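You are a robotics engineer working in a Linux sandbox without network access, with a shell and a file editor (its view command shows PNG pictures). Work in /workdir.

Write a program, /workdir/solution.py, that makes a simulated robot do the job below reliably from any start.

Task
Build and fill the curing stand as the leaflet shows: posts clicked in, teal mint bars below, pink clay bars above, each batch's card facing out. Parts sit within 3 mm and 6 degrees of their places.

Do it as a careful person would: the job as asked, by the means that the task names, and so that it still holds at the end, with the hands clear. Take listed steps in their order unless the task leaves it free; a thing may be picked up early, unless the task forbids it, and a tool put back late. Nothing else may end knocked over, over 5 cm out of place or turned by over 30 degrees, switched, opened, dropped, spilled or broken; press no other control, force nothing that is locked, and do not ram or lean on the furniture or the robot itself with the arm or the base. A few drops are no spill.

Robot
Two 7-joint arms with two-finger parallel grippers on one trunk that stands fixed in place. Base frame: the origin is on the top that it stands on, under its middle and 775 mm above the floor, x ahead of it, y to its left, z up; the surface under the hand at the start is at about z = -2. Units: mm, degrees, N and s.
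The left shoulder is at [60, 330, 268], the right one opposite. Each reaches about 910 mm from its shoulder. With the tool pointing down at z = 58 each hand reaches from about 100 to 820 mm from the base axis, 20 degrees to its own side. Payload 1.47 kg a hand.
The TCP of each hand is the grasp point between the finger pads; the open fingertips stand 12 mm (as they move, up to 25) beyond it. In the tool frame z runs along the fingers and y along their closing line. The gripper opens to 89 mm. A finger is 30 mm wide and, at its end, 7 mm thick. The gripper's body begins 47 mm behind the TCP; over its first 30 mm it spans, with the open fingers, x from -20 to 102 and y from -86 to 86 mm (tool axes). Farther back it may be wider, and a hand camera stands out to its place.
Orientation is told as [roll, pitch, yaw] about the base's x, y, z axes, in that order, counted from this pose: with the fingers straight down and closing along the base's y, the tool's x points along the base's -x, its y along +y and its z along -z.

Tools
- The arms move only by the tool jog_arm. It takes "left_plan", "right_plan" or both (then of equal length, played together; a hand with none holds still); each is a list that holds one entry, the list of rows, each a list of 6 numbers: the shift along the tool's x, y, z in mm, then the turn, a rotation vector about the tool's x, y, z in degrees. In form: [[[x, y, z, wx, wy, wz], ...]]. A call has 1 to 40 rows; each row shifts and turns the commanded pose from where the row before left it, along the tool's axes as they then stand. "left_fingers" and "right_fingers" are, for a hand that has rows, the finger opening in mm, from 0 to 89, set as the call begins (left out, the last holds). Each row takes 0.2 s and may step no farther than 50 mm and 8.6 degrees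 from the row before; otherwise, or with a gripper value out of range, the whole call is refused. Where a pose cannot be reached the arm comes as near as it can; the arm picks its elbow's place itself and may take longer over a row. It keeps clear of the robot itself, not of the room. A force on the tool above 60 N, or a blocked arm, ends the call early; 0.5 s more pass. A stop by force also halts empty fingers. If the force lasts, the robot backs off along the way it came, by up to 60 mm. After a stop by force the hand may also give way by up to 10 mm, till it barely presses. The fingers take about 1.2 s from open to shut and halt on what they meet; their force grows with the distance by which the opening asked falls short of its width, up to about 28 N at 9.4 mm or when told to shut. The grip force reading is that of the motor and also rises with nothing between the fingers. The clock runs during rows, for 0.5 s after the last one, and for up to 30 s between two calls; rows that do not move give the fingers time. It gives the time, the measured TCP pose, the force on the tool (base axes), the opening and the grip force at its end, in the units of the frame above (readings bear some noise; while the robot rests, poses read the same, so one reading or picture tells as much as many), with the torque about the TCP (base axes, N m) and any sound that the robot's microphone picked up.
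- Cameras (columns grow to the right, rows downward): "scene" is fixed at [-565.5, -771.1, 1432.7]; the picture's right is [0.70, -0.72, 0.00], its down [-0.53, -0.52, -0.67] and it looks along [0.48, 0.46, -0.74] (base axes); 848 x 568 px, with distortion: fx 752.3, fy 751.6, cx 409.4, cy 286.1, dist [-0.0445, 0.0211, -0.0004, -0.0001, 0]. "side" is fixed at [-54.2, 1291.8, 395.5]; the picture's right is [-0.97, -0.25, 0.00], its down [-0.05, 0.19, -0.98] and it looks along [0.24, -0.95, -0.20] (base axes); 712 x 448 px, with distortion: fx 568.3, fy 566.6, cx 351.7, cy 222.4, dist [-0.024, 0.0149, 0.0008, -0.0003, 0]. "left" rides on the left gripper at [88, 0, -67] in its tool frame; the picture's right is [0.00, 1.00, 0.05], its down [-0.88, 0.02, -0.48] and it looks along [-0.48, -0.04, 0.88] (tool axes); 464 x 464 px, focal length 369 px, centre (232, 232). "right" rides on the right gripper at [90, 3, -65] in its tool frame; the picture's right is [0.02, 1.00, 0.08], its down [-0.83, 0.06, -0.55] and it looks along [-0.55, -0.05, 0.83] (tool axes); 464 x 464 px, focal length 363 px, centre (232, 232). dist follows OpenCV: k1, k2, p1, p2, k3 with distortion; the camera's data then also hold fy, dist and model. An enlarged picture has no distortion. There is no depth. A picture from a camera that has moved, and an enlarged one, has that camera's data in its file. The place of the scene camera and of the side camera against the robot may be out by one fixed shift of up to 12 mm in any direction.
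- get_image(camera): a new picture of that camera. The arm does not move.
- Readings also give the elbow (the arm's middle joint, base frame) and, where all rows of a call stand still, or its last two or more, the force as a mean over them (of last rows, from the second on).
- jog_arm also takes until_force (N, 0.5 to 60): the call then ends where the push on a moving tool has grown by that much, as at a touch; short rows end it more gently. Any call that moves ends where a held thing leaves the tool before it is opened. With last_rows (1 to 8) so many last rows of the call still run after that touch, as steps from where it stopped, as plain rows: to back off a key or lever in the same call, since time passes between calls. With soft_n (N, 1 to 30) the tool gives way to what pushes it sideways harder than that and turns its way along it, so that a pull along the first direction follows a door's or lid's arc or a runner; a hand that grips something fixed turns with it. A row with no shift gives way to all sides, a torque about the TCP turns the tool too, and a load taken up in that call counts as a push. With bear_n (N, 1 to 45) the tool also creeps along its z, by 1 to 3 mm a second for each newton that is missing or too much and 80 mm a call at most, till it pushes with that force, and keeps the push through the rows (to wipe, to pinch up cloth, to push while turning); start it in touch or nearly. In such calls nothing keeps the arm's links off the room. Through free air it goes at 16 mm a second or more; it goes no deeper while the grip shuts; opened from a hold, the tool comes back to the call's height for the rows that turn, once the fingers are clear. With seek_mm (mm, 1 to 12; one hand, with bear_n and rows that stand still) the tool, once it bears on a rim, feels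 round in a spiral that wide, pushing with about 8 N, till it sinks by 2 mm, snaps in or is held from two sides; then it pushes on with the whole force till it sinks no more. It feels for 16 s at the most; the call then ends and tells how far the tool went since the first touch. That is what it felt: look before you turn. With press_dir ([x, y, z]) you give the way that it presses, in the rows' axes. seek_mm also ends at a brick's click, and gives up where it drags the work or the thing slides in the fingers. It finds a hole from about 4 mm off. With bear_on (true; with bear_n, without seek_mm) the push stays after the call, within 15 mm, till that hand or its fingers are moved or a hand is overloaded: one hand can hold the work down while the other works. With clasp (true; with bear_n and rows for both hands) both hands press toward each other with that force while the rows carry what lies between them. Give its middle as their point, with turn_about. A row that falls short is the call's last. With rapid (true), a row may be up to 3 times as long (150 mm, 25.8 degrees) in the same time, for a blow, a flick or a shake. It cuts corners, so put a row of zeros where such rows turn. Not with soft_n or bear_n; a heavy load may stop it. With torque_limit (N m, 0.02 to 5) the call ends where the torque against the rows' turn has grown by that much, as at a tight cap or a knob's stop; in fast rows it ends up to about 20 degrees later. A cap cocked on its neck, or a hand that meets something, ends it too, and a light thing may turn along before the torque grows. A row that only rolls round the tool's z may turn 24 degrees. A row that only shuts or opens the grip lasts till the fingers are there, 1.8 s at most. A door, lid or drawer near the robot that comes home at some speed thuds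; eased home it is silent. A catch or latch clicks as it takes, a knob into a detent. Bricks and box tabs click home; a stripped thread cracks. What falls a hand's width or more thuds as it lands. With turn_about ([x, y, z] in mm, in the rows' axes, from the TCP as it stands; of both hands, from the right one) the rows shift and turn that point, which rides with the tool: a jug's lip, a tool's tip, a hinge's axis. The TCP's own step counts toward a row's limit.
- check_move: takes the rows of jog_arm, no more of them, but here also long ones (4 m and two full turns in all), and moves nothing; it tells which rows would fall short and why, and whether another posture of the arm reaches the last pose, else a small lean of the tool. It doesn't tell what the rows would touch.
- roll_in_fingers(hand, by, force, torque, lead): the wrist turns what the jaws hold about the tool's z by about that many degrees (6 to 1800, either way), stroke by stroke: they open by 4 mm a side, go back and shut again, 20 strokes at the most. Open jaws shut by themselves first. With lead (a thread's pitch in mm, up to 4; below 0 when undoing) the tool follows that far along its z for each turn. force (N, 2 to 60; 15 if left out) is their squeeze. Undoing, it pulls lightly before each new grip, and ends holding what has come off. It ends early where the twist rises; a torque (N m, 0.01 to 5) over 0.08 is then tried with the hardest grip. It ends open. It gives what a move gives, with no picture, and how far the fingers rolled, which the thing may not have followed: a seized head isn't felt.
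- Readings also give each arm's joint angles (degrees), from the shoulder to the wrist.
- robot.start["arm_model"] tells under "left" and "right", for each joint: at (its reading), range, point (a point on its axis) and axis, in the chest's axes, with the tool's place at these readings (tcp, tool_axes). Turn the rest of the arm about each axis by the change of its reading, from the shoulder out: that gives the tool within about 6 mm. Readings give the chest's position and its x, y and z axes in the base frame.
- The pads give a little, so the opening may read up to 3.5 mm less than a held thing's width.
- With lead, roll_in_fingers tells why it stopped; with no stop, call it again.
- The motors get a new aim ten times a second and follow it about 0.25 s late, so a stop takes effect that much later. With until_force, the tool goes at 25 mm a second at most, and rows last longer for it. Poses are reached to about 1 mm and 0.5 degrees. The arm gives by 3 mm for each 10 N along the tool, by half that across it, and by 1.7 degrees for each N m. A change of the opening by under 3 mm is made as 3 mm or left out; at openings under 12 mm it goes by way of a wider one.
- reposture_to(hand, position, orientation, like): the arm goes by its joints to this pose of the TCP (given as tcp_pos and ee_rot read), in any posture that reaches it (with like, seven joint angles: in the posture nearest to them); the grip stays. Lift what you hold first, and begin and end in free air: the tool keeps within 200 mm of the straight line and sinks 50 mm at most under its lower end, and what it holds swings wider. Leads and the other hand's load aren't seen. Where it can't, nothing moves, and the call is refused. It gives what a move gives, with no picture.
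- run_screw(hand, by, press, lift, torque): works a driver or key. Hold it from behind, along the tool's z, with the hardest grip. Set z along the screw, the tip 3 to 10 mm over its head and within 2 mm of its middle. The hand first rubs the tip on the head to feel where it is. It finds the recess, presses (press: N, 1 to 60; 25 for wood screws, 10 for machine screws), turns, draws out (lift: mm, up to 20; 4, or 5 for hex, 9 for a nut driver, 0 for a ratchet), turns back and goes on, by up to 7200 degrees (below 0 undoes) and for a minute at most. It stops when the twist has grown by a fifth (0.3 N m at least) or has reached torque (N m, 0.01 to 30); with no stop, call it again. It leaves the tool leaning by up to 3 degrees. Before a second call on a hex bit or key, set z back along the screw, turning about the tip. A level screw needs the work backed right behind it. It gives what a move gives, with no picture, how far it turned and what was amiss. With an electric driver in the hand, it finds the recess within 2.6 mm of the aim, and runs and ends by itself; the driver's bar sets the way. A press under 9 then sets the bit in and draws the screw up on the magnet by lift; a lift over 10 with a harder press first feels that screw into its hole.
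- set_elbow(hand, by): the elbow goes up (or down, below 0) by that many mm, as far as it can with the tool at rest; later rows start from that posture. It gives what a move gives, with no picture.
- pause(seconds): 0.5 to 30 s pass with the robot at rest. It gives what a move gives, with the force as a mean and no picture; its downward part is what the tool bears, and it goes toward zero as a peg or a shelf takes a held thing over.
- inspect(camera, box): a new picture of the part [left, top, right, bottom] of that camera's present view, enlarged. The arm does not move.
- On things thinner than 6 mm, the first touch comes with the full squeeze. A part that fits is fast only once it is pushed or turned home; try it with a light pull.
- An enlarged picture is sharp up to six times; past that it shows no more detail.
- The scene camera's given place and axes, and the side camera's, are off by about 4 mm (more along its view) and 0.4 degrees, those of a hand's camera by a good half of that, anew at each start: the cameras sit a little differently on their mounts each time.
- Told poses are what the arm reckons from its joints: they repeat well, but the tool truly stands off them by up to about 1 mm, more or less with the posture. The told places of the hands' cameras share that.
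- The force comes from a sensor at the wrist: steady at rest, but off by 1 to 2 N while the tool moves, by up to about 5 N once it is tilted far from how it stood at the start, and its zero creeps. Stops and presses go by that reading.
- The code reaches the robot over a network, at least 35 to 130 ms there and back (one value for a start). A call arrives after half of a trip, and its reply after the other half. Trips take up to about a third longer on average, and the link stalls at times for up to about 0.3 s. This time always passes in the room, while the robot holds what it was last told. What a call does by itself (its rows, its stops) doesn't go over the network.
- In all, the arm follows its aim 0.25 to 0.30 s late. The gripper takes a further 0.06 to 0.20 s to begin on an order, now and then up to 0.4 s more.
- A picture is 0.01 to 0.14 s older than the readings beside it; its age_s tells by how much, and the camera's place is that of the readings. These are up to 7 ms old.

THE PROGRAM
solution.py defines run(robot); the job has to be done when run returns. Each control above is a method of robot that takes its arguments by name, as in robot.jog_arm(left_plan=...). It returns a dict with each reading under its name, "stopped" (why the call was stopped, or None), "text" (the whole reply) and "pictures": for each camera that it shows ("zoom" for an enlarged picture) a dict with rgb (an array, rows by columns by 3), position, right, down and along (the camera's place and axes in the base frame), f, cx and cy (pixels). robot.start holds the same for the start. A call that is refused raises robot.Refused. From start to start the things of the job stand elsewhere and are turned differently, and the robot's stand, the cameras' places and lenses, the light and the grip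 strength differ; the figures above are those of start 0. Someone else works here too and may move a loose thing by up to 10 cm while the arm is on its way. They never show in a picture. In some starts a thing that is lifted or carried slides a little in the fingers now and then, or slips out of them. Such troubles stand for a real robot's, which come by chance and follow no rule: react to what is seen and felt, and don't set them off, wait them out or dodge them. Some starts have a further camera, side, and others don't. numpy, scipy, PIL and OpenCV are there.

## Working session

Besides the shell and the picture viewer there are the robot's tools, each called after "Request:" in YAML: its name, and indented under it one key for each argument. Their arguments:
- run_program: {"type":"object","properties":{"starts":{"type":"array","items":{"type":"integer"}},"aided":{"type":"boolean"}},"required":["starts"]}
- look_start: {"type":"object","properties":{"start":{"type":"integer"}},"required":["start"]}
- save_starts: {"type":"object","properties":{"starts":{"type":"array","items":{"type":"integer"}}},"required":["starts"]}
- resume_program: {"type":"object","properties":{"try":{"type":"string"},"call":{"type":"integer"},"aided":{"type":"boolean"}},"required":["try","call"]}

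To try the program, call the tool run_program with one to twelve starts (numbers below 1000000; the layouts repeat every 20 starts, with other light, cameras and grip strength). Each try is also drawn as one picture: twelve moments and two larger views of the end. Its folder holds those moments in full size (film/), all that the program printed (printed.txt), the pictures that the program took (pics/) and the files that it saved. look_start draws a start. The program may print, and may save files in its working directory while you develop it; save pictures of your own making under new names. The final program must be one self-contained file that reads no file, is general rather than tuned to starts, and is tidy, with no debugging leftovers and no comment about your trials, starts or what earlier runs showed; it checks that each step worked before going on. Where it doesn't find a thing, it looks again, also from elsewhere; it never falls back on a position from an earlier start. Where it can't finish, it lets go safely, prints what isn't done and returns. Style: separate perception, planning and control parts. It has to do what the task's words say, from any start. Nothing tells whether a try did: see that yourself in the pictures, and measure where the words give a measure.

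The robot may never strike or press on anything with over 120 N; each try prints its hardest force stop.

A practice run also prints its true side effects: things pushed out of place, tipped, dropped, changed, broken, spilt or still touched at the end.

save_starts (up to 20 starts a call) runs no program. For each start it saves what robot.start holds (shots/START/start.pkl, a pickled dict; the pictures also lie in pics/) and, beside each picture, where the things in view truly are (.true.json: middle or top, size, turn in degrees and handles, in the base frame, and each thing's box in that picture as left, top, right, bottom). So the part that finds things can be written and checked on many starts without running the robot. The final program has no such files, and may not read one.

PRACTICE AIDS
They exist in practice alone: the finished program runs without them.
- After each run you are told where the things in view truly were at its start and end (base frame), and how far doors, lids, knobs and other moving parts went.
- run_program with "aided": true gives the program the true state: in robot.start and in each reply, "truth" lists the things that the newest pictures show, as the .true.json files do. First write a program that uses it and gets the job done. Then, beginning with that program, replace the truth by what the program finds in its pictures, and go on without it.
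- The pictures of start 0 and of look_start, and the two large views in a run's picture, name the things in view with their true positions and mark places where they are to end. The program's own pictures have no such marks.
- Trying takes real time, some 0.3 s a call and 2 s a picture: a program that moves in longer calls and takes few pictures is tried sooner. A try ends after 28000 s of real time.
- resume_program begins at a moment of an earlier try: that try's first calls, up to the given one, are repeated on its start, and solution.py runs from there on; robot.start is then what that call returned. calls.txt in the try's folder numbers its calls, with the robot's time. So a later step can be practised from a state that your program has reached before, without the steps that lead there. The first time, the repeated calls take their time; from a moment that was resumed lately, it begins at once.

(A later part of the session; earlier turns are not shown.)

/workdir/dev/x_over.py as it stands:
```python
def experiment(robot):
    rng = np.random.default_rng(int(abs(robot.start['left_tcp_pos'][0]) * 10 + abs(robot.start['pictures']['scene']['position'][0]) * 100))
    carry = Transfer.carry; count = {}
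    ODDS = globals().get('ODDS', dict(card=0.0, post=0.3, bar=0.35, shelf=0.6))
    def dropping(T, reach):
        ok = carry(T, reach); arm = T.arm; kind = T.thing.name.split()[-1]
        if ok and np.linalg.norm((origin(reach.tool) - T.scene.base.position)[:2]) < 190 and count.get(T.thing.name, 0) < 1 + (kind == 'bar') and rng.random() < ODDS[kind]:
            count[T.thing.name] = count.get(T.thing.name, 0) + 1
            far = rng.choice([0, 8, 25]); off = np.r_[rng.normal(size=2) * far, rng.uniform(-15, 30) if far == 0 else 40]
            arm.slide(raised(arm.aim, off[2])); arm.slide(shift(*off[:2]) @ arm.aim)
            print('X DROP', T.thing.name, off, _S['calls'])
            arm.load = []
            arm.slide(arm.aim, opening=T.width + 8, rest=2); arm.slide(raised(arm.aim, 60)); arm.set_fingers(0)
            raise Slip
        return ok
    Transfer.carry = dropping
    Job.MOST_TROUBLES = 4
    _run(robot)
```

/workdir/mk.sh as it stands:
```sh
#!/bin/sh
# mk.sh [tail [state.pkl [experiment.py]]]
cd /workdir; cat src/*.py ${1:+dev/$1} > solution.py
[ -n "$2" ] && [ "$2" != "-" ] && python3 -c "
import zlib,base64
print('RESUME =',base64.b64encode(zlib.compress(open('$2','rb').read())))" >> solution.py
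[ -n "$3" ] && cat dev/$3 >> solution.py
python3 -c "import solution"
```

Request:
run_program:
  starts: [305,302,309,314,318,319,301,316]

```text
start 305: the program ran to its end; ended at 962 s after 577 calls; force stops 0; side effects: none; picture: runs/042_start305/film.png
truly, at the start (base frame, mm): upper shelf middle [272.0, 179.0, 9.0], turned -96.0 degrees; mint soap bar middle [156.0, 190.0, 25.0], turned 142.0 degrees; mint soap bar middle [561.0, 589.0, 25.0], turned 13.0 degrees; mint soap bar middle [264.0, -59.0, 25.0], turned -109.0 degrees; mint soap bar middle [384.0, 437.0, 25.0], turned 138.0 degrees; mint soap bar middle [361.0, -120.0, 25.0], turned 89.0 degrees; mint soap bar middle [101.0, -28.0, 25.0], turned -54.0 degrees; mint card middle [440.0, 574.0, 23.0], turned -92.0 degrees; clay soap bar middle [193.0, 386.0, 25.0], turned 73.0 degrees; clay soap bar middle [340.0, 683.0, 25.0], turned -58.0 degrees; clay soap bar middle [356.0, 555.0, 25.0], turned -116.0 degrees; clay soap bar middle [318.0, -243.0, 25.0], turned -114.0 degrees; clay soap bar middle [122.0, -106.0, 25.0], turned 23.0 degrees; clay soap bar middle [211.0, -289.0, 25.0], turned 157.0 degrees; clay card middle [408.0, -192.0, 23.0], turned -92.0 degrees; shelf post middle [477.0, 425.0, 58.0], turned -92.0 degrees
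truly, at the end (base frame, mm): upper shelf middle [408.0, 192.0, 114.0], turned -92.0 degrees; mint soap bar middle [417.0, 253.0, 49.0], turned 87.0 degrees; mint soap bar middle [415.0, 212.0, 49.0], turned -92.0 degrees; mint soap bar middle [411.0, 130.0, 49.0], turned 88.0 degrees; mint soap bar middle [419.0, 293.0, 49.0], turned -93.0 degrees; mint soap bar middle [410.0, 91.0, 49.0], turned -92.0 degrees; mint soap bar middle [414.0, 171.0, 49.0], turned -92.0 degrees; mint card middle [368.0, 193.0, 36.0], turned -92.0 degrees; clay soap bar middle [416.0, 213.0, 141.0], turned -93.0 degrees; clay soap bar middle [418.0, 253.0, 141.0], turned -92.0 degrees; clay soap bar middle [419.0, 293.0, 141.0], turned 88.0 degrees; clay soap bar middle [411.0, 90.0, 141.0], turned 87.0 degrees; clay soap bar middle [414.0, 171.0, 141.0], turned 87.0 degrees; clay soap bar middle [413.0, 132.0, 141.0], turned 88.0 degrees; clay card middle [369.0, 194.0, 128.0], turned -92.0 degrees; shelf post middle [448.0, 329.0, 67.0], turned -58.0 degrees

start 302: the program ran to its end; ended at 921 s after 545 calls; force stops 0; side effects: none; picture: runs/042_start302/film.png
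truly, at the start (base frame, mm): upper shelf middle [247.0, 91.0, 4.0], turned -45.0 degrees; mint soap bar middle [638.0, -334.0, 23.0], turned 40.0 degrees; mint soap bar middle [588.0, 508.0, 23.0], turned 180.0 degrees; mint soap bar middle [308.0, 404.0, 23.0], turned -118.0 degrees; mint soap bar middle [203.0, 297.0, 23.0], turned 178.0 degrees; mint soap bar middle [496.0, -269.0, 23.0], turned -163.0 degrees; mint soap bar middle [326.0, 339.0, 23.0], turned -127.0 degrees; mint card middle [481.0, 434.0, 20.0], turned -86.0 degrees; clay soap bar middle [288.0, -133.0, 23.0], turned 135.0 degrees; clay soap bar middle [400.0, -277.0, 23.0], turned -51.0 degrees; clay soap bar middle [209.0, -332.0, 23.0], turned 99.0 degrees; clay soap bar middle [388.0, 523.0, 23.0], turned 114.0 degrees; clay soap bar middle [478.0, -389.0, 23.0], turned 51.0 degrees; clay soap bar middle [441.0, 285.0, 23.0], turned 71.0 degrees; clay card middle [530.0, -355.0, 20.0], turned -86.0 degrees; shelf post middle [544.0, 305.0, 62.0], turned -98.0 degrees
truly, at the end (base frame, mm): upper shelf middle [488.0, 38.0, 128.0], turned -87.0 degrees; mint soap bar middle [502.0, -73.0, 51.0], turned -87.0 degrees; mint soap bar middle [489.0, 150.0, 51.0], turned -86.0 degrees; mint soap bar middle [497.0, 16.0, 51.0], turned 94.0 degrees; mint soap bar middle [494.0, 62.0, 51.0], turned 94.0 degrees; mint soap bar middle [500.0, -28.0, 51.0], turned -86.0 degrees; mint soap bar middle [491.0, 105.0, 51.0], turned -87.0 degrees; mint card middle [445.0, 36.0, 35.0], turned -86.0 degrees; clay soap bar middle [498.0, 16.0, 159.0], turned -86.0 degrees; clay soap bar middle [503.0, -72.0, 159.0], turned -86.0 degrees; clay soap bar middle [495.0, 62.0, 159.0], turned -87.0 degrees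; clay soap bar middle [491.0, 106.0, 159.0], turned 93.0 degrees; clay soap bar middle [499.0, -28.0, 159.0], turned 93.0 degrees; clay soap bar middle [489.0, 149.0, 159.0], turned 93.0 degrees; clay card middle [446.0, 36.0, 143.0], turned -87.0 degrees; shelf post middle [516.0, 192.0, 72.0], turned 19.0 degrees

start 309: the program ran to its end; ended at 952 s after 568 calls; force stops 0; side effects: none; picture: runs/042_start309/film.png
truly, at the start (base frame, mm): upper shelf middle [210.0, -151.0, 4.0], turned 81.0 degrees; mint soap bar middle [417.0, -14.0, 22.0], turned 1.0 degrees; mint soap bar middle [450.0, 396.0, 22.0], turned 141.0 degrees; mint soap bar middle [154.0, -457.0, 22.0], turned 104.0 degrees; mint soap bar middle [622.0, -296.0, 22.0], turned -1.0 degrees; mint soap bar middle [152.0, 195.0, 22.0], turned 44.0 degrees; mint soap bar middle [409.0, 87.0, 22.0], turned 105.0 degrees; mint card middle [491.0, 300.0, 19.0], turned -85.0 degrees; clay soap bar middle [426.0, -672.0, 22.0], turned -102.0 degrees; clay soap bar middle [469.0, -512.0, 22.0], turned -144.0 degrees; clay soap bar middle [455.0, -418.0, 22.0], turned -55.0 degrees; clay soap bar middle [353.0, -208.0, 22.0], turned 25.0 degrees; clay soap bar middle [673.0, -432.0, 22.0], turned -171.0 degrees; clay soap bar middle [267.0, 202.0, 22.0], turned 79.0 degrees; clay card middle [563.0, -556.0, 19.0], turned -85.0 degrees; shelf post middle [553.0, 139.0, 60.0], turned -85.0 degrees
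truly, at the end (base frame, mm): upper shelf middle [509.0, -129.0, 124.0], turned -85.0 degrees; mint soap bar middle [526.0, -244.0, 49.0], turned 95.0 degrees; mint soap bar middle [507.0, -14.0, 49.0], turned -85.0 degrees; mint soap bar middle [511.0, -59.0, 49.0], turned 95.0 degrees; mint soap bar middle [515.0, -106.0, 49.0], turned -85.0 degrees; mint soap bar middle [519.0, -152.0, 49.0], turned -85.0 degrees; mint soap bar middle [523.0, -198.0, 49.0], turned -85.0 degrees; mint card middle [464.0, -133.0, 34.0], turned -85.0 degrees; clay soap bar middle [519.0, -152.0, 154.0], turned -85.0 degrees; clay soap bar middle [522.0, -198.0, 154.0], turned -86.0 degrees; clay soap bar middle [527.0, -243.0, 154.0], turned -85.0 degrees; clay soap bar middle [516.0, -105.0, 154.0], turned 95.0 degrees; clay soap bar middle [508.0, -14.0, 154.0], turned 95.0 degrees; clay soap bar middle [512.0, -60.0, 154.0], turned -86.0 degrees; clay card middle [464.0, -134.0, 139.0], turned -86.0 degrees; shelf post middle [535.0, 31.0, 70.0], turned -68.0 degrees

start 314: the program ran to its end; ended at 992 s after 598 calls; force stops 0; side effects: none; picture: runs/042_start314/film.png
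truly, at the start (base frame, mm): upper shelf middle [219.0, 188.0, 8.0], turned -92.0 degrees; mint soap bar middle [357.0, 415.0, 10.0], turned 134.0 degrees; mint soap bar middle [70.0, -86.0, 25.0], turned -47.0 degrees; mint soap bar middle [332.0, -153.0, 25.0], turned 84.0 degrees; mint soap bar middle [313.0, 436.0, 25.0], turned -54.0 degrees; mint soap bar middle [314.0, 200.0, 25.0], turned 157.0 degrees; mint soap bar middle [394.0, 585.0, 25.0], turned 53.0 degrees; mint card middle [426.0, 511.0, 22.0], turned -91.0 degrees; clay soap bar middle [67.0, 464.0, 25.0], turned 119.0 degrees; clay soap bar middle [339.0, -54.0, 25.0], turned 44.0 degrees; clay soap bar middle [193.0, -107.0, 25.0], turned 98.0 degrees; clay soap bar middle [252.0, 468.0, 25.0], turned -13.0 degrees; clay soap bar middle [538.0, -151.0, 25.0], turned 3.0 degrees; clay soap bar middle [320.0, -292.0, 25.0], turned 34.0 degrees; clay card middle [408.0, -228.0, 22.0], turned -91.0 degrees; shelf post middle [464.0, 364.0, 60.0], turned -91.0 degrees
truly, at the end (base frame, mm): upper shelf middle [401.0, 142.0, 121.0], turned -91.0 degrees; mint soap bar middle [407.0, 76.0, 50.0], turned 89.0 degrees; mint soap bar middle [409.0, 164.0, 50.0], turned 89.0 degrees; mint soap bar middle [406.0, 33.0, 50.0], turned -91.0 degrees; mint soap bar middle [410.0, 207.0, 50.0], turned 89.0 degrees; mint soap bar middle [408.0, 119.0, 50.0], turned -91.0 degrees; mint soap bar middle [411.0, 250.0, 50.0], turned -91.0 degrees; mint card middle [358.0, 143.0, 36.0], turned -91.0 degrees; clay soap bar middle [410.0, 165.0, 150.0], turned 89.0 degrees; clay soap bar middle [407.0, 77.0, 150.0], turned 89.0 degrees; clay soap bar middle [411.0, 251.0, 150.0], turned -91.0 degrees; clay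 soap bar middle [409.0, 120.0, 150.0], turned -91.0 degrees; clay soap bar middle [405.0, 33.0, 150.0], turned 89.0 degrees; clay soap bar middle [410.0, 208.0, 150.0], turned 89.0 degrees; clay card middle [360.0, 144.0, 135.0], turned -91.0 degrees; shelf post middle [382.0, 291.0, 70.0], turned 152.0 degrees

start 318: the program ran to its end; ended at 1001 s after 609 calls; force stops 0; side effects: none; picture: runs/042_start318/film.png
truly, at the start (base frame, mm): upper shelf middle [294.0, -121.0, 9.0], turned -86.0 degrees; mint soap bar middle [368.0, 311.0, 26.0], turned 48.0 degrees; mint soap bar middle [291.0, -492.0, 26.0], turned 65.0 degrees; mint soap bar middle [166.0, -98.0, 26.0], turned 9.0 degrees; mint soap bar middle [261.0, 345.0, 26.0], turned -82.0 degrees; mint soap bar middle [147.0, 264.0, 26.0], turned 105.0 degrees; mint soap bar middle [219.0, 231.0, 26.0], turned -72.0 degrees; mint card middle [461.0, 349.0, 23.0], turned -84.0 degrees; clay soap bar middle [457.0, -443.0, 26.0], turned -90.0 degrees; clay soap bar middle [374.0, 77.0, 26.0], turned -127.0 degrees; clay soap bar middle [600.0, 328.0, 26.0], turned 137.0 degrees; clay soap bar middle [407.0, -231.0, 26.0], turned -50.0 degrees; clay soap bar middle [752.0, -278.0, 26.0], turned 45.0 degrees; clay soap bar middle [384.0, -425.0, 26.0], turned 156.0 degrees; clay card middle [551.0, -477.0, 23.0], turned -84.0 degrees; shelf post middle [530.0, 196.0, 63.0], turned -84.0 degrees
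truly, at the end (base frame, mm): upper shelf middle [487.0, -66.0, 125.0], turned -84.0 degrees; mint soap bar middle [483.0, 44.0, 52.0], turned 96.0 degrees; mint soap bar middle [507.0, -174.0, 52.0], turned 96.0 degrees; mint soap bar middle [488.0, 0.0, 52.0], turned -84.0 degrees; mint soap bar middle [498.0, -87.0, 52.0], turned 96.0 degrees; mint soap bar middle [492.0, -42.0, 52.0], turned -84.0 degrees; mint soap bar middle [502.0, -131.0, 52.0], turned 96.0 degrees; mint card middle [445.0, -70.0, 38.0], turned -84.0 degrees; clay soap bar middle [502.0, -130.0, 155.0], turned -84.0 degrees; clay soap bar middle [498.0, -87.0, 155.0], turned -84.0 degrees; clay soap bar middle [483.0, 44.0, 155.0], turned 96.0 degrees; clay soap bar middle [493.0, -43.0, 155.0], turned -84.0 degrees; clay soap bar middle [489.0, 1.0, 155.0], turned -84.0 degrees; clay soap bar middle [507.0, -174.0, 155.0], turned -84.0 degrees; clay card middle [445.0, -70.0, 140.0], turned -84.0 degrees; shelf post middle [508.0, 88.0, 73.0], turned 1.0 degrees

start 319: the program ran to its end; ended at 1004 s after 614 calls; force stops 0; side effects: none; picture: runs/042_start319/film.png
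truly, at the start (base frame, mm): upper shelf middle [331.0, -219.0, 4.0], turned -90.0 degrees; mint soap bar middle [656.0, -702.0, 23.0], turned 24.0 degrees; mint soap bar middle [169.0, -82.0, 23.0], turned 49.0 degrees; mint soap bar middle [441.0, -516.0, 23.0], turned 63.0 degrees; mint soap bar middle [410.0, -162.0, 23.0], turned -3.0 degrees; mint soap bar middle [719.0, -472.0, 23.0], turned 136.0 degrees; mint soap bar middle [169.0, 18.0, 23.0], turned -14.0 degrees; mint card middle [466.0, 212.0, 20.0], turned -84.0 degrees; clay soap bar middle [431.0, 14.0, 23.0], turned 159.0 degrees; clay soap bar middle [342.0, 249.0, 23.0], turned -84.0 degrees; clay soap bar middle [201.0, -153.0, 23.0], turned 105.0 degrees; clay soap bar middle [370.0, -623.0, 23.0], turned -70.0 degrees; clay soap bar middle [204.0, 252.0, 23.0], turned 72.0 degrees; clay soap bar middle [387.0, -435.0, 23.0], turned -80.0 degrees; clay card middle [553.0, -609.0, 20.0], turned -84.0 degrees; shelf post middle [531.0, 59.0, 62.0], turned -84.0 degrees
truly, at the end (base frame, mm): upper shelf middle [491.0, -201.0, 128.0], turned -84.0 degrees; mint soap bar middle [492.0, -135.0, 51.0], turned 96.0 degrees; mint soap bar middle [488.0, -92.0, 51.0], turned -84.0 degrees; mint soap bar middle [506.0, -264.0, 51.0], turned -84.0 degrees; mint soap bar middle [511.0, -307.0, 51.0], turned -84.0 degrees; mint soap bar middle [496.0, -178.0, 51.0], turned 96.0 degrees; mint soap bar middle [502.0, -222.0, 51.0], turned -84.0 degrees; mint card middle [450.0, -205.0, 35.0], turned -84.0 degrees; clay soap bar middle [496.0, -180.0, 159.0], turned 96.0 degrees; clay soap bar middle [487.0, -92.0, 159.0], turned 96.0 degrees; clay soap bar middle [491.0, -135.0, 159.0], turned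 96.0 degrees; clay soap bar middle [505.0, -266.0, 159.0], turned 96.0 degrees; clay soap bar middle [509.0, -308.0, 159.0], turned 96.0 degrees; clay soap bar middle [502.0, -223.0, 159.0], turned -84.0 degrees; clay card middle [449.0, -206.0, 143.0], turned -84.0 degrees; shelf post middle [544.0, -344.0, 72.0], turned -29.0 degrees

start 301: the program ran to its end; ended at 950 s after 576 calls; force stops 0; side effects: none; picture: runs/042_start301/film.png
truly, at the start (base frame, mm): upper shelf middle [123.0, 1.0, 3.0], turned -95.0 degrees; mint soap bar middle [186.0, 247.0, 21.0], turned -71.0 degrees; mint soap bar middle [213.0, -383.0, 21.0], turned 105.0 degrees; mint soap bar middle [368.0, 451.0, 21.0], turned 1.0 degrees; mint soap bar middle [217.0, 403.0, 21.0], turned -87.0 degrees; mint soap bar middle [329.0, 152.0, 21.0], turned 18.0 degrees; mint soap bar middle [401.0, -286.0, 21.0], turned -161.0 degrees; mint card middle [470.0, 444.0, 19.0], turned -92.0 degrees; clay soap bar middle [320.0, 33.0, 21.0], turned -17.0 degrees; clay soap bar middle [519.0, 541.0, 21.0], turned 49.0 degrees; clay soap bar middle [305.0, -374.0, 21.0], turned -30.0 degrees; clay soap bar middle [403.0, 262.0, 21.0], turned 76.0 degrees; clay soap bar middle [287.0, -50.0, 21.0], turned -35.0 degrees; clay soap bar middle [572.0, -246.0, 21.0], turned 48.0 degrees; clay card middle [440.0, -393.0, 19.0], turned -92.0 degrees; shelf post middle [507.0, 281.0, 60.0], turned -92.0 degrees
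truly, at the end (base frame, mm): upper shelf middle [437.0, 26.0, 125.0], turned -92.0 degrees; mint soap bar middle [443.0, -42.0, 49.0], turned -92.0 degrees; mint soap bar middle [447.0, 48.0, 49.0], turned -92.0 degrees; mint soap bar middle [449.0, 138.0, 49.0], turned -92.0 degrees; mint soap bar middle [445.0, 3.0, 49.0], turned 89.0 degrees; mint soap bar middle [447.0, 93.0, 49.0], turned 88.0 degrees; mint soap bar middle [442.0, -87.0, 49.0], turned 88.0 degrees; mint card middle [393.0, 27.0, 34.0], turned -92.0 degrees; clay soap bar middle [445.0, 3.0, 157.0], turned 88.0 degrees; clay soap bar middle [449.0, 92.0, 157.0], turned -92.0 degrees; clay soap bar middle [443.0, -43.0, 157.0], turned -92.0 degrees; clay soap bar middle [447.0, 48.0, 157.0], turned 87.0 degrees; clay soap bar middle [450.0, 138.0, 157.0], turned -92.0 degrees; clay soap bar middle [442.0, -88.0, 157.0], turned -92.0 degrees; clay card middle [394.0, 27.0, 141.0], turned -92.0 degrees; shelf post middle [420.0, 181.0, 71.0], turned 67.0 degrees

start 316: the program ran to its end; ended at 963 s after 543 calls; force stops 0; side effects: none; picture: runs/042_start316/film.png
truly, at the start (base frame, mm): upper shelf middle [293.0, -249.0, 6.0], turned 123.0 degrees; mint soap bar middle [117.0, -75.0, 23.0], turned 34.0 degrees; mint soap bar middle [586.0, -420.0, 23.0], turned 95.0 degrees; mint soap bar middle [834.0, -255.0, 23.0], turned 144.0 degrees; mint soap bar middle [77.0, 72.0, 23.0], turned -46.0 degrees; mint soap bar middle [147.0, 194.0, 23.0], turned 0.0 degrees; mint soap bar middle [649.0, -530.0, 23.0], turned -175.0 degrees; mint card middle [196.0, 239.0, 21.0], turned -45.0 degrees; clay soap bar middle [465.0, -182.0, 23.0], turned 30.0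 degrees; clay soap bar middle [303.0, 391.0, 23.0], turned 128.0 degrees; clay soap bar middle [19.0, 155.0, 23.0], turned -101.0 degrees; clay soap bar middle [593.0, -288.0, 23.0], turned 122.0 degrees; clay soap bar middle [253.0, 133.0, 23.0], turned 101.0 degrees; clay soap bar middle [510.0, -356.0, 23.0], turned -122.0 degrees; clay card middle [786.0, -361.0, 21.0], turned -45.0 degrees; shelf post middle [344.0, 156.0, 61.0], turned -45.0 degrees
truly, at the end (base frame, mm): upper shelf middle [479.0, -74.0, 124.0], turned -45.0 degrees; mint soap bar middle [435.0, -21.0, 50.0], turned -45.0 degrees; mint soap bar middle [404.0, 12.0, 50.0], turned -45.0 degrees; mint soap bar middle [532.0, -118.0, 50.0], turned 135.0 degrees; mint soap bar middle [501.0, -85.0, 50.0], turned -46.0 degrees; mint soap bar middle [469.0, -53.0, 50.0], turned -45.0 degrees; mint soap bar middle [564.0, -150.0, 50.0], turned 134.0 degrees; mint card middle [447.0, -106.0, 35.0], turned -45.0 degrees; clay soap bar middle [564.0, -150.0, 154.0], turned 135.0 degrees; clay soap bar middle [501.0, -86.0, 154.0], turned -45.0 degrees; clay soap bar middle [533.0, -118.0, 154.0], turned 134.0 degrees; clay soap bar middle [469.0, -51.0, 154.0], turned 135.0 degrees; clay soap bar middle [438.0, -20.0, 154.0], turned -45.0 degrees; clay soap bar middle [405.0, 12.0, 154.0], turned -46.0 degrees; clay card middle [447.0, -106.0, 139.0], turned -45.0 degrees; shelf post middle [397.0, 64.0, 71.0], turned 23.0 degrees
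```

```bash
cd /workdir && python3 dev/sum.py 042 | cut -c1-170; for d in runs/042*; do echo $d snaps $(grep -c "snap" $d/printed.txt) $(grep -c thud $d/printed.txt); done; ls runs/042_start305 | grep -v "^f[0-9]\|^state" | head -20; ls runs/042_start305/film
```

```text
== 042_start301
TAKE post right [ 488. -311. 103.] w16 slant 0 cost 0.0 call 333
 fit31 approach post 1 0.87 [-2.4 5.4 -0.2 -0. 0.1 -1.7]
The stand is built and filled.
END t 949.9 real 1214 cpu 76 ['268832']
== 042_start302
TAKE mint card left [481. 434. -3.] w2 slant 3 cost 4.1 call 198
 fit24 leave mint card 1 0.81 [-0.2 1.3 0.2 5.2 0. 0.1]
The stand is built and filled.
END t 920.7 real 1157 cpu 74 ['304080']
== 042_start305
TAKE post right [ 455. -109. 97.] w15 slant 0 cost 1.7 call 330
 seat True [ 0.2 -0.9 -3.9 -0.4 0.2 0.1] F [-0.3 -0.5 1.4]
The stand is built and filled.
END t 961.6 real 1167 cpu 76 ['271468']
== 042_start309
TAKE mint bar right [ 155. -457. 21.] w73 slant 30 cost 7.3 call 171
 REFUSED reposture_to 180 it found no way there; nothing moved
The stand is built and filled.
END t 951.5 real 1217 cpu 76 ['289680']
== 042_start314
TAKE mint bar left [358. 415. 9.] w69 slant 20 cost 14.1 call 187
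 REFUSED reposture_to 196 it found no way there; nothing moved
TAKE clay card left [ 407. -228. 2.] w2 slant 0 cost 4.0 call 534
 fit79 leave clay card 1 0.83 [ 0.5 1.2 0.3 6. -0.1 0. ]
The stand is built and filled.
END t 992.1 real 1250 cpu 98 ['258312']
== 042_start316
The stand is built and filled.
END t 962.7 real 1237 cpu 83 ['291728']
== 042_start318
TAKE post left [516. 246. 105.] w16 slant 0 cost 0.3 call 273
 seat True [-1. -0.3 -5.2 0.3 0.8 0.1] F [0.4 0.5 0.7]
TAKE upper shelf right [ 303. -119. -4.] w24 slant 0 cost 1.9 call 404
 seat False [ 0. 0.1 -18.5 0.2 -0.1 -0.1] F [-0.9 -0.5 -1.1]
The stand is built and filled.
END t 1000.7 real 1269 cpu 92 ['323776']
== 042_start319
TAKE mint bar right [168. 19. 22.] w69 slant 0 cost 0.1 call 94
 fit5 put mint bar 1 0.86 [-0.2 0.1 -6.4 0.2 2.2 0.1]
TAKE mint bar right [ 655. -702. 24.] w69 slant 0 cost 1.4 call 192
 fit24 put mint bar 1 0.82 [ 1.6 0.1 -7.8 0. -0.4 -0.2]
TAKE upper shelf right [ 337. -219. -7.] w24 slant 0 cost 2.4 call 375
 fit54 approach upper shelf 1 0.56 [-2.7 11.5 0.9 0.1 0.1 0.1]
 TROUBLE 383 the upper shelf is not where it was
TAKE clay bar left [ 200. -153. 23.] w69 slant 0 cost 1.3 call 478
 !! jog_arm 487 stopped in row 7 (left hand): the held thing left the tool []
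 TROUBLE 488 the clay bar slipped out of the fingers
The stand is built and filled.
END t 1004.1 real 1293 cpu 99 ['282148']
runs/042_start301 snaps 4 0
runs/042_start302 snaps 4 0
runs/042_start305 snaps 5 0
runs/042_start309 snaps 4 0
runs/042_start314 snaps 4 0
runs/042_start316 snaps 7 0
runs/042_start318 snaps 4 0
runs/042_start319 snaps 4 0
calls.txt
film
film.png
log.pkl
pics
printed.txt
s049.pkl
s086.pkl
solution.py
survey.pkl
00_0s.png
01_38s.png
02_64s.png
03_98s.png
04_176s.png
05_219s.png
06_309s.png
07_384s.png
08_535s.png
09_739s.png
10_822s.png
11_962s.png
```

View /workdir/runs/042_start305/film.png

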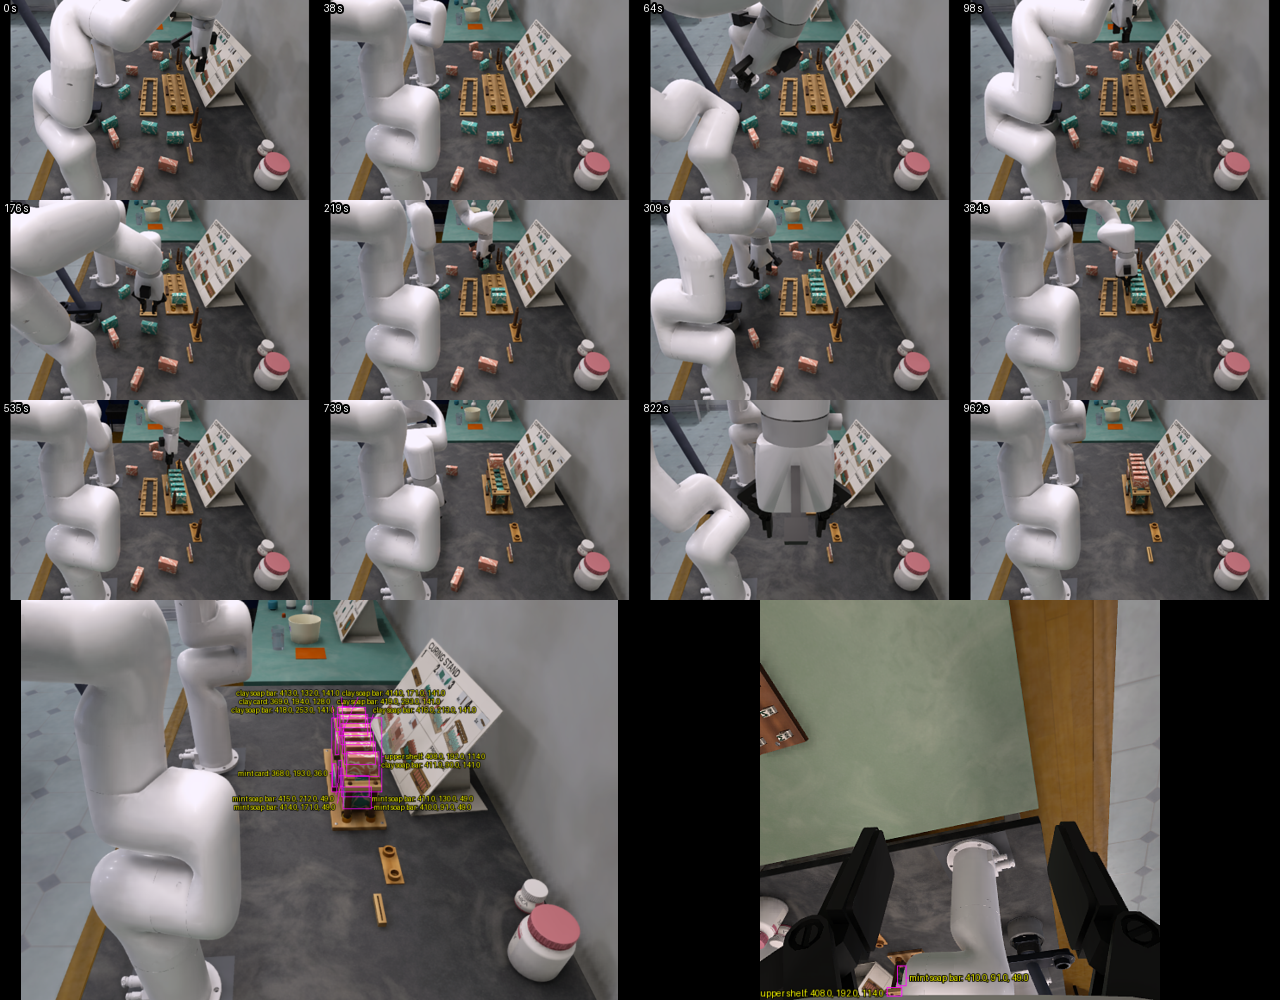

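```bash
cd /workdir && for r in 305 316; do awk '/TAKE post/{p=1} /TAKE clay bar/{p=0} p' runs/042_start$r/printed.txt | grep -v "close \|rack \|approach\|update\|put post" | cut -c1-170; done; grep -c snap runs/0{37,38,40}*/printed.txt | grep -v ":4"
```

```text
TAKE post left [476. 426.  96.] w15 slant 0 cost 0.0 call 259 t 423.1 real 596
   touch touch_down rest [ 0.4 -0.   7.1] F [-0.3  0.   0.7] w 14.4
   seat True [-0.   0.4 -2.1  0.1 -0.   0.2] F [-0.3  0.   0.7]
   touch touch rest [ 0.5 -0.4 12.4] F [-0.3 -0.2  0.9] w 0.0
   !! jog_arm 284 None ['heard: snap']
   press 5 Fz 18 side 2 True
TAKE post left [467. 473.  95.] w15 slant 0 cost 0.1 call 286 t 468.2 real 640
   touch touch_down rest [-0.  -0.2  7.8] F [-0.3 -0.1  0.8] w 14.8
   seat True [ 0.2  0.  -2.8 -0.   0.1 -0. ] F [-0.3 -0.1  0.8]
   touch touch rest [ 0.9 -0.5 12.6] F [-0.5 -0.1  1.1] w 0.0
   !! jog_arm 311 None ['heard: snap']
   press 5 Fz 18 side 3 True
TAKE post left [457. -46.  96.] w15 slant 0 cost 1.1 call 313 t 513.2 real 682
   touch touch_down rest [ 0.4  0.1 16.1] F [-0.3 -0.4  0.2] w 14.4
   !! jog_arm 328 stopped in row 3 (left hand): it sank and bears again, or is held from two sides; the commanded pose is now the measured one ['heard: snap']
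   seek ['the left tool went since the first touch: [-1.7, 0.0, -10.5]', 'heard: snap', 'stopped in row 3 (left hand): it sank and bears again, or is held from two sides;
   seat True [-0.6  0.4 -0.7 -0.1  0.3  0.2] F [-0.2 -0.4  1.2]
TAKE post right [ 455. -109.   97.] w15 slant 0 cost 1.7 call 330 t 544.1 real 710
   touch touch_down rest [-0.5 -0.2 18.4] F [-0.3 -0.6  0.6] w 14.4
   !! jog_arm 346 stopped in row 3 (right hand): it sank and bears again, or is held from two sides; the commanded pose is now the measured one []
   seek ['the right tool went since the first touch: [-0.2, -0.9, -9.5]', 'stopped in row 3 (right hand): it sank and bears again, or is held from two sides; the commande
   seat True [ 0.2 -0.9 -3.9 -0.4  0.2  0.1] F [-0.3 -0.5  1.4]
   touch touch rest [ 0.1  0.3 12.8] F [-0.1 -0.2  0.7] w 0.0
   !! jog_arm 356 None ['heard: snap']
   press 4 Fz 11 side 1 True
  saved s049
  searched 4 [413.9 192.2  40.6] False missing {}
  searched 4 [413.9 192.2  40.6] True missing {}
TAKE upper shelf right [280. 179.  -0.] w37 slant 0 cost 4.0 call 376 t 622.3 real 779
   fit51 put upper shelf 1 0.86 [ 0.3 -0.1  0.1  0.1 -0.   0. ] 
   touch touch_down rest [-0.1  0.3  6.6] F [ 0.3 -0.6  0.4] w 36.8
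   seat True [ 0.3 -0.1 -1.6 -0.2  0.   0.2] F [ 0.3 -0.6  0.4]
   fit52 leave upper shelf 1 0.86 [-0.5 -0.6  1.4  0.  -0.  -0.2] 
TAKE post right [ 756. -265.  102.] w17 slant 0 cost 3.3 call 190 t 322.6 real 483
   touch touch_down rest [0.  0.3 4.3] F [-0.1  0.4  0.4] w 16.5
   fit26 leave post 1 0.81 [ 0.4 -0.6 -0.4  0.   0.1 -1.3] 
TAKE mint bar right [ 833. -257.   25.] w72 slant 20 cost 5.7 call 211 t 364.0 real 525
   fit28 put mint bar 1 0.85 [-0.2  0.1 -1.  -0.1 -0.3 -0. ] 
   touch touch_down rest [1.1 0.2 5.5] F [0.3 0.4 0.1] w 72.5
   seat True [ 0.8 -0.9 -0.3 -0.  -0.1 -0.1] F [0.3 0.4 0.1]
   fit29 leave mint bar 1 0.79 [-0.3  0.5 -0.  -0.   0.   0.2] 
TAKE mint card right [197. 238.  -1.] w2 slant 10 cost 6.4 call 229 t 394.6 real 557
   fit31 put mint card 1 0.78 [ 0.3  0.1  0.1  0.3 -0.1 -0.1] 
   touch seat_card rest [-0.2  0.2  6.8] F [-0.2  0.4  0.4] w 2.0
   touch dip rest [-0.4  0.1  5. ] F [-0.1  0.3  0.4] w 2.0
   touch dip rest [-0.2 -0.3  4.7] F [-0.5  0.3  0.7] w 2.0
   touch dip rest [-0.4  0.2  4.8] F [-0.4  0.2  0.5] w 2.0
   touch seat_card rest [ 0.1 -0.1  5.1] F [-0.6  0.1  0.6] w 2.0
   press 1 Fz 0 side 1 True
   seat True [ 0.8  0.  -1.   0.2  0.2  0.1] F [0.  0.6 0.2]
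   fit32 leave mint card 1 0.84 [-0.2 -0.6  0.2 -0.   0.  -0. ] 
TAKE post right [167.   4.  98.] w17 slant 0 cost 0.1 call 270 t 451.6 real 649
   touch touch_down rest [-0.2 -0.  16.9] F [-0.3  0.4  0.3] w 16.5
   !! jog_arm 285 stopped in row 3 (right hand): it sank and bears again, or is held from two sides; the commanded pose is now the measured one ['heard: snap']
   seek ['the right tool went since the first touch: [-0.4, 0.2, -12.1]', 'heard: snap', 'stopped in row 3 (right hand): it sank and bears again, or is held from two side
   seat True [ 0.3  0.2 -0.   0.4 -0.  -0.1] F [-0.2  0.8  1.1]
TAKE post right [344. 155. 102.] w17 slant 0 cost 0.9 call 287 t 486.2 real 683
   touch touch_down rest [-0.2  0.  17. ] F [-0.1  0.7  0.4] w 16.5
   !! jog_arm 303 stopped in row 3 (right hand): it sank and bears again, or is held from two sides; the commanded pose is now the measured one ['heard: snap']
   seek ['the right tool went since the first touch: [-0.6, -0.2, -0.9]', 'heard: snap', 'stopped in row 3 (right hand): it sank and bears again, or is held from two side
   seat True [ 0.1 -0.6  0.3  0.1 -0.1 -0.1] F [-1.9  1.8 -0.9]
TAKE post right [294. 206. 102.] w17 slant 0 cost 1.1 call 305 t 519.8 real 717
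   touch touch_down rest [ 0.7  0.5 16. ] F [0.  0.6 0.3] w 16.5
   !! jog_arm 321 stopped in row 3 (right hand): it sank and bears again, or is held from two sides; the commanded pose is now the measured one ['heard: snap']
   seek ['the right tool went since the first touch: [-1.2, 0.6, -1.1]', 'heard: snap', 'stopped in row 3 (right hand): it sank and bears again, or is held from two sides
   seat True [-1.1 -0.9  0.5  0.1  0.5  0.2] F [-1.4 -1.1 -0.7]
TAKE post right [ 715. -237.  102.] w17 slant 0 cost 1.9 call 323 t 556.8 real 753
   touch touch_down rest [ 0.1  0.6 16.7] F [-0.4  0.8  0.6] w 16.5
   seek ['the right tool went since the first touch: [-3.0, -0.4, -1.9]']
   seat True [-1.4 -2.3  0.7 -0.6  0.2  0.4] F [-0.1 -0.9  8.5]
   touch touch rest [ 0.9  0.2 11.4] F [0.1 0.6 0.5] w 0.0
   !! jog_arm 345 None ['heard: snap']
   press 4 Fz 10 side 1 True
  saved s054
  searched 4 [484.  -69.9  34.6] False missing {}
  searched 4 [484.  -69.9  34.6] True missing {}
TAKE upper shelf right [ 286. -255.   -6.] w41 slant 0 cost 3.9 call 359 t 633.4 real 841
   fit56 put upper shelf 1 0.87 [ 0.5 -0.   0.3  0.5 -0.1  0. ] 
   touch touch_down rest [ 0.2 -0.2  5.3] F [ 0.1  0.6 -1.7] w 41.2
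   seat True [ 0.3  0.  -0.3  0.2 -0.1 -0.2] F [ 0.1  0.6 -1.7]
   fit57 leave upper shelf 1 0.83 [-0.3 -0.3 -0.2  0.  -0.   0.2] 
runs/038_start49/printed.txt:5
runs/038_start50/printed.txt:6
runs/038_start53/printed.txt:7
runs/040_start203/printed.txt:5
runs/040_start205/printed.txt:0
runs/040_start209/printed.txt:0
runs/040_start214/printed.txt:0
runs/040_start218/printed.txt:0
runs/040_start219/printed.txt:0
```

```bash
cd /workdir && rm -rf src_bak7 && cp -r src src_bak7
./mk.sh tail_log.py - x_over.py && echo ok
```

```text
ok
```

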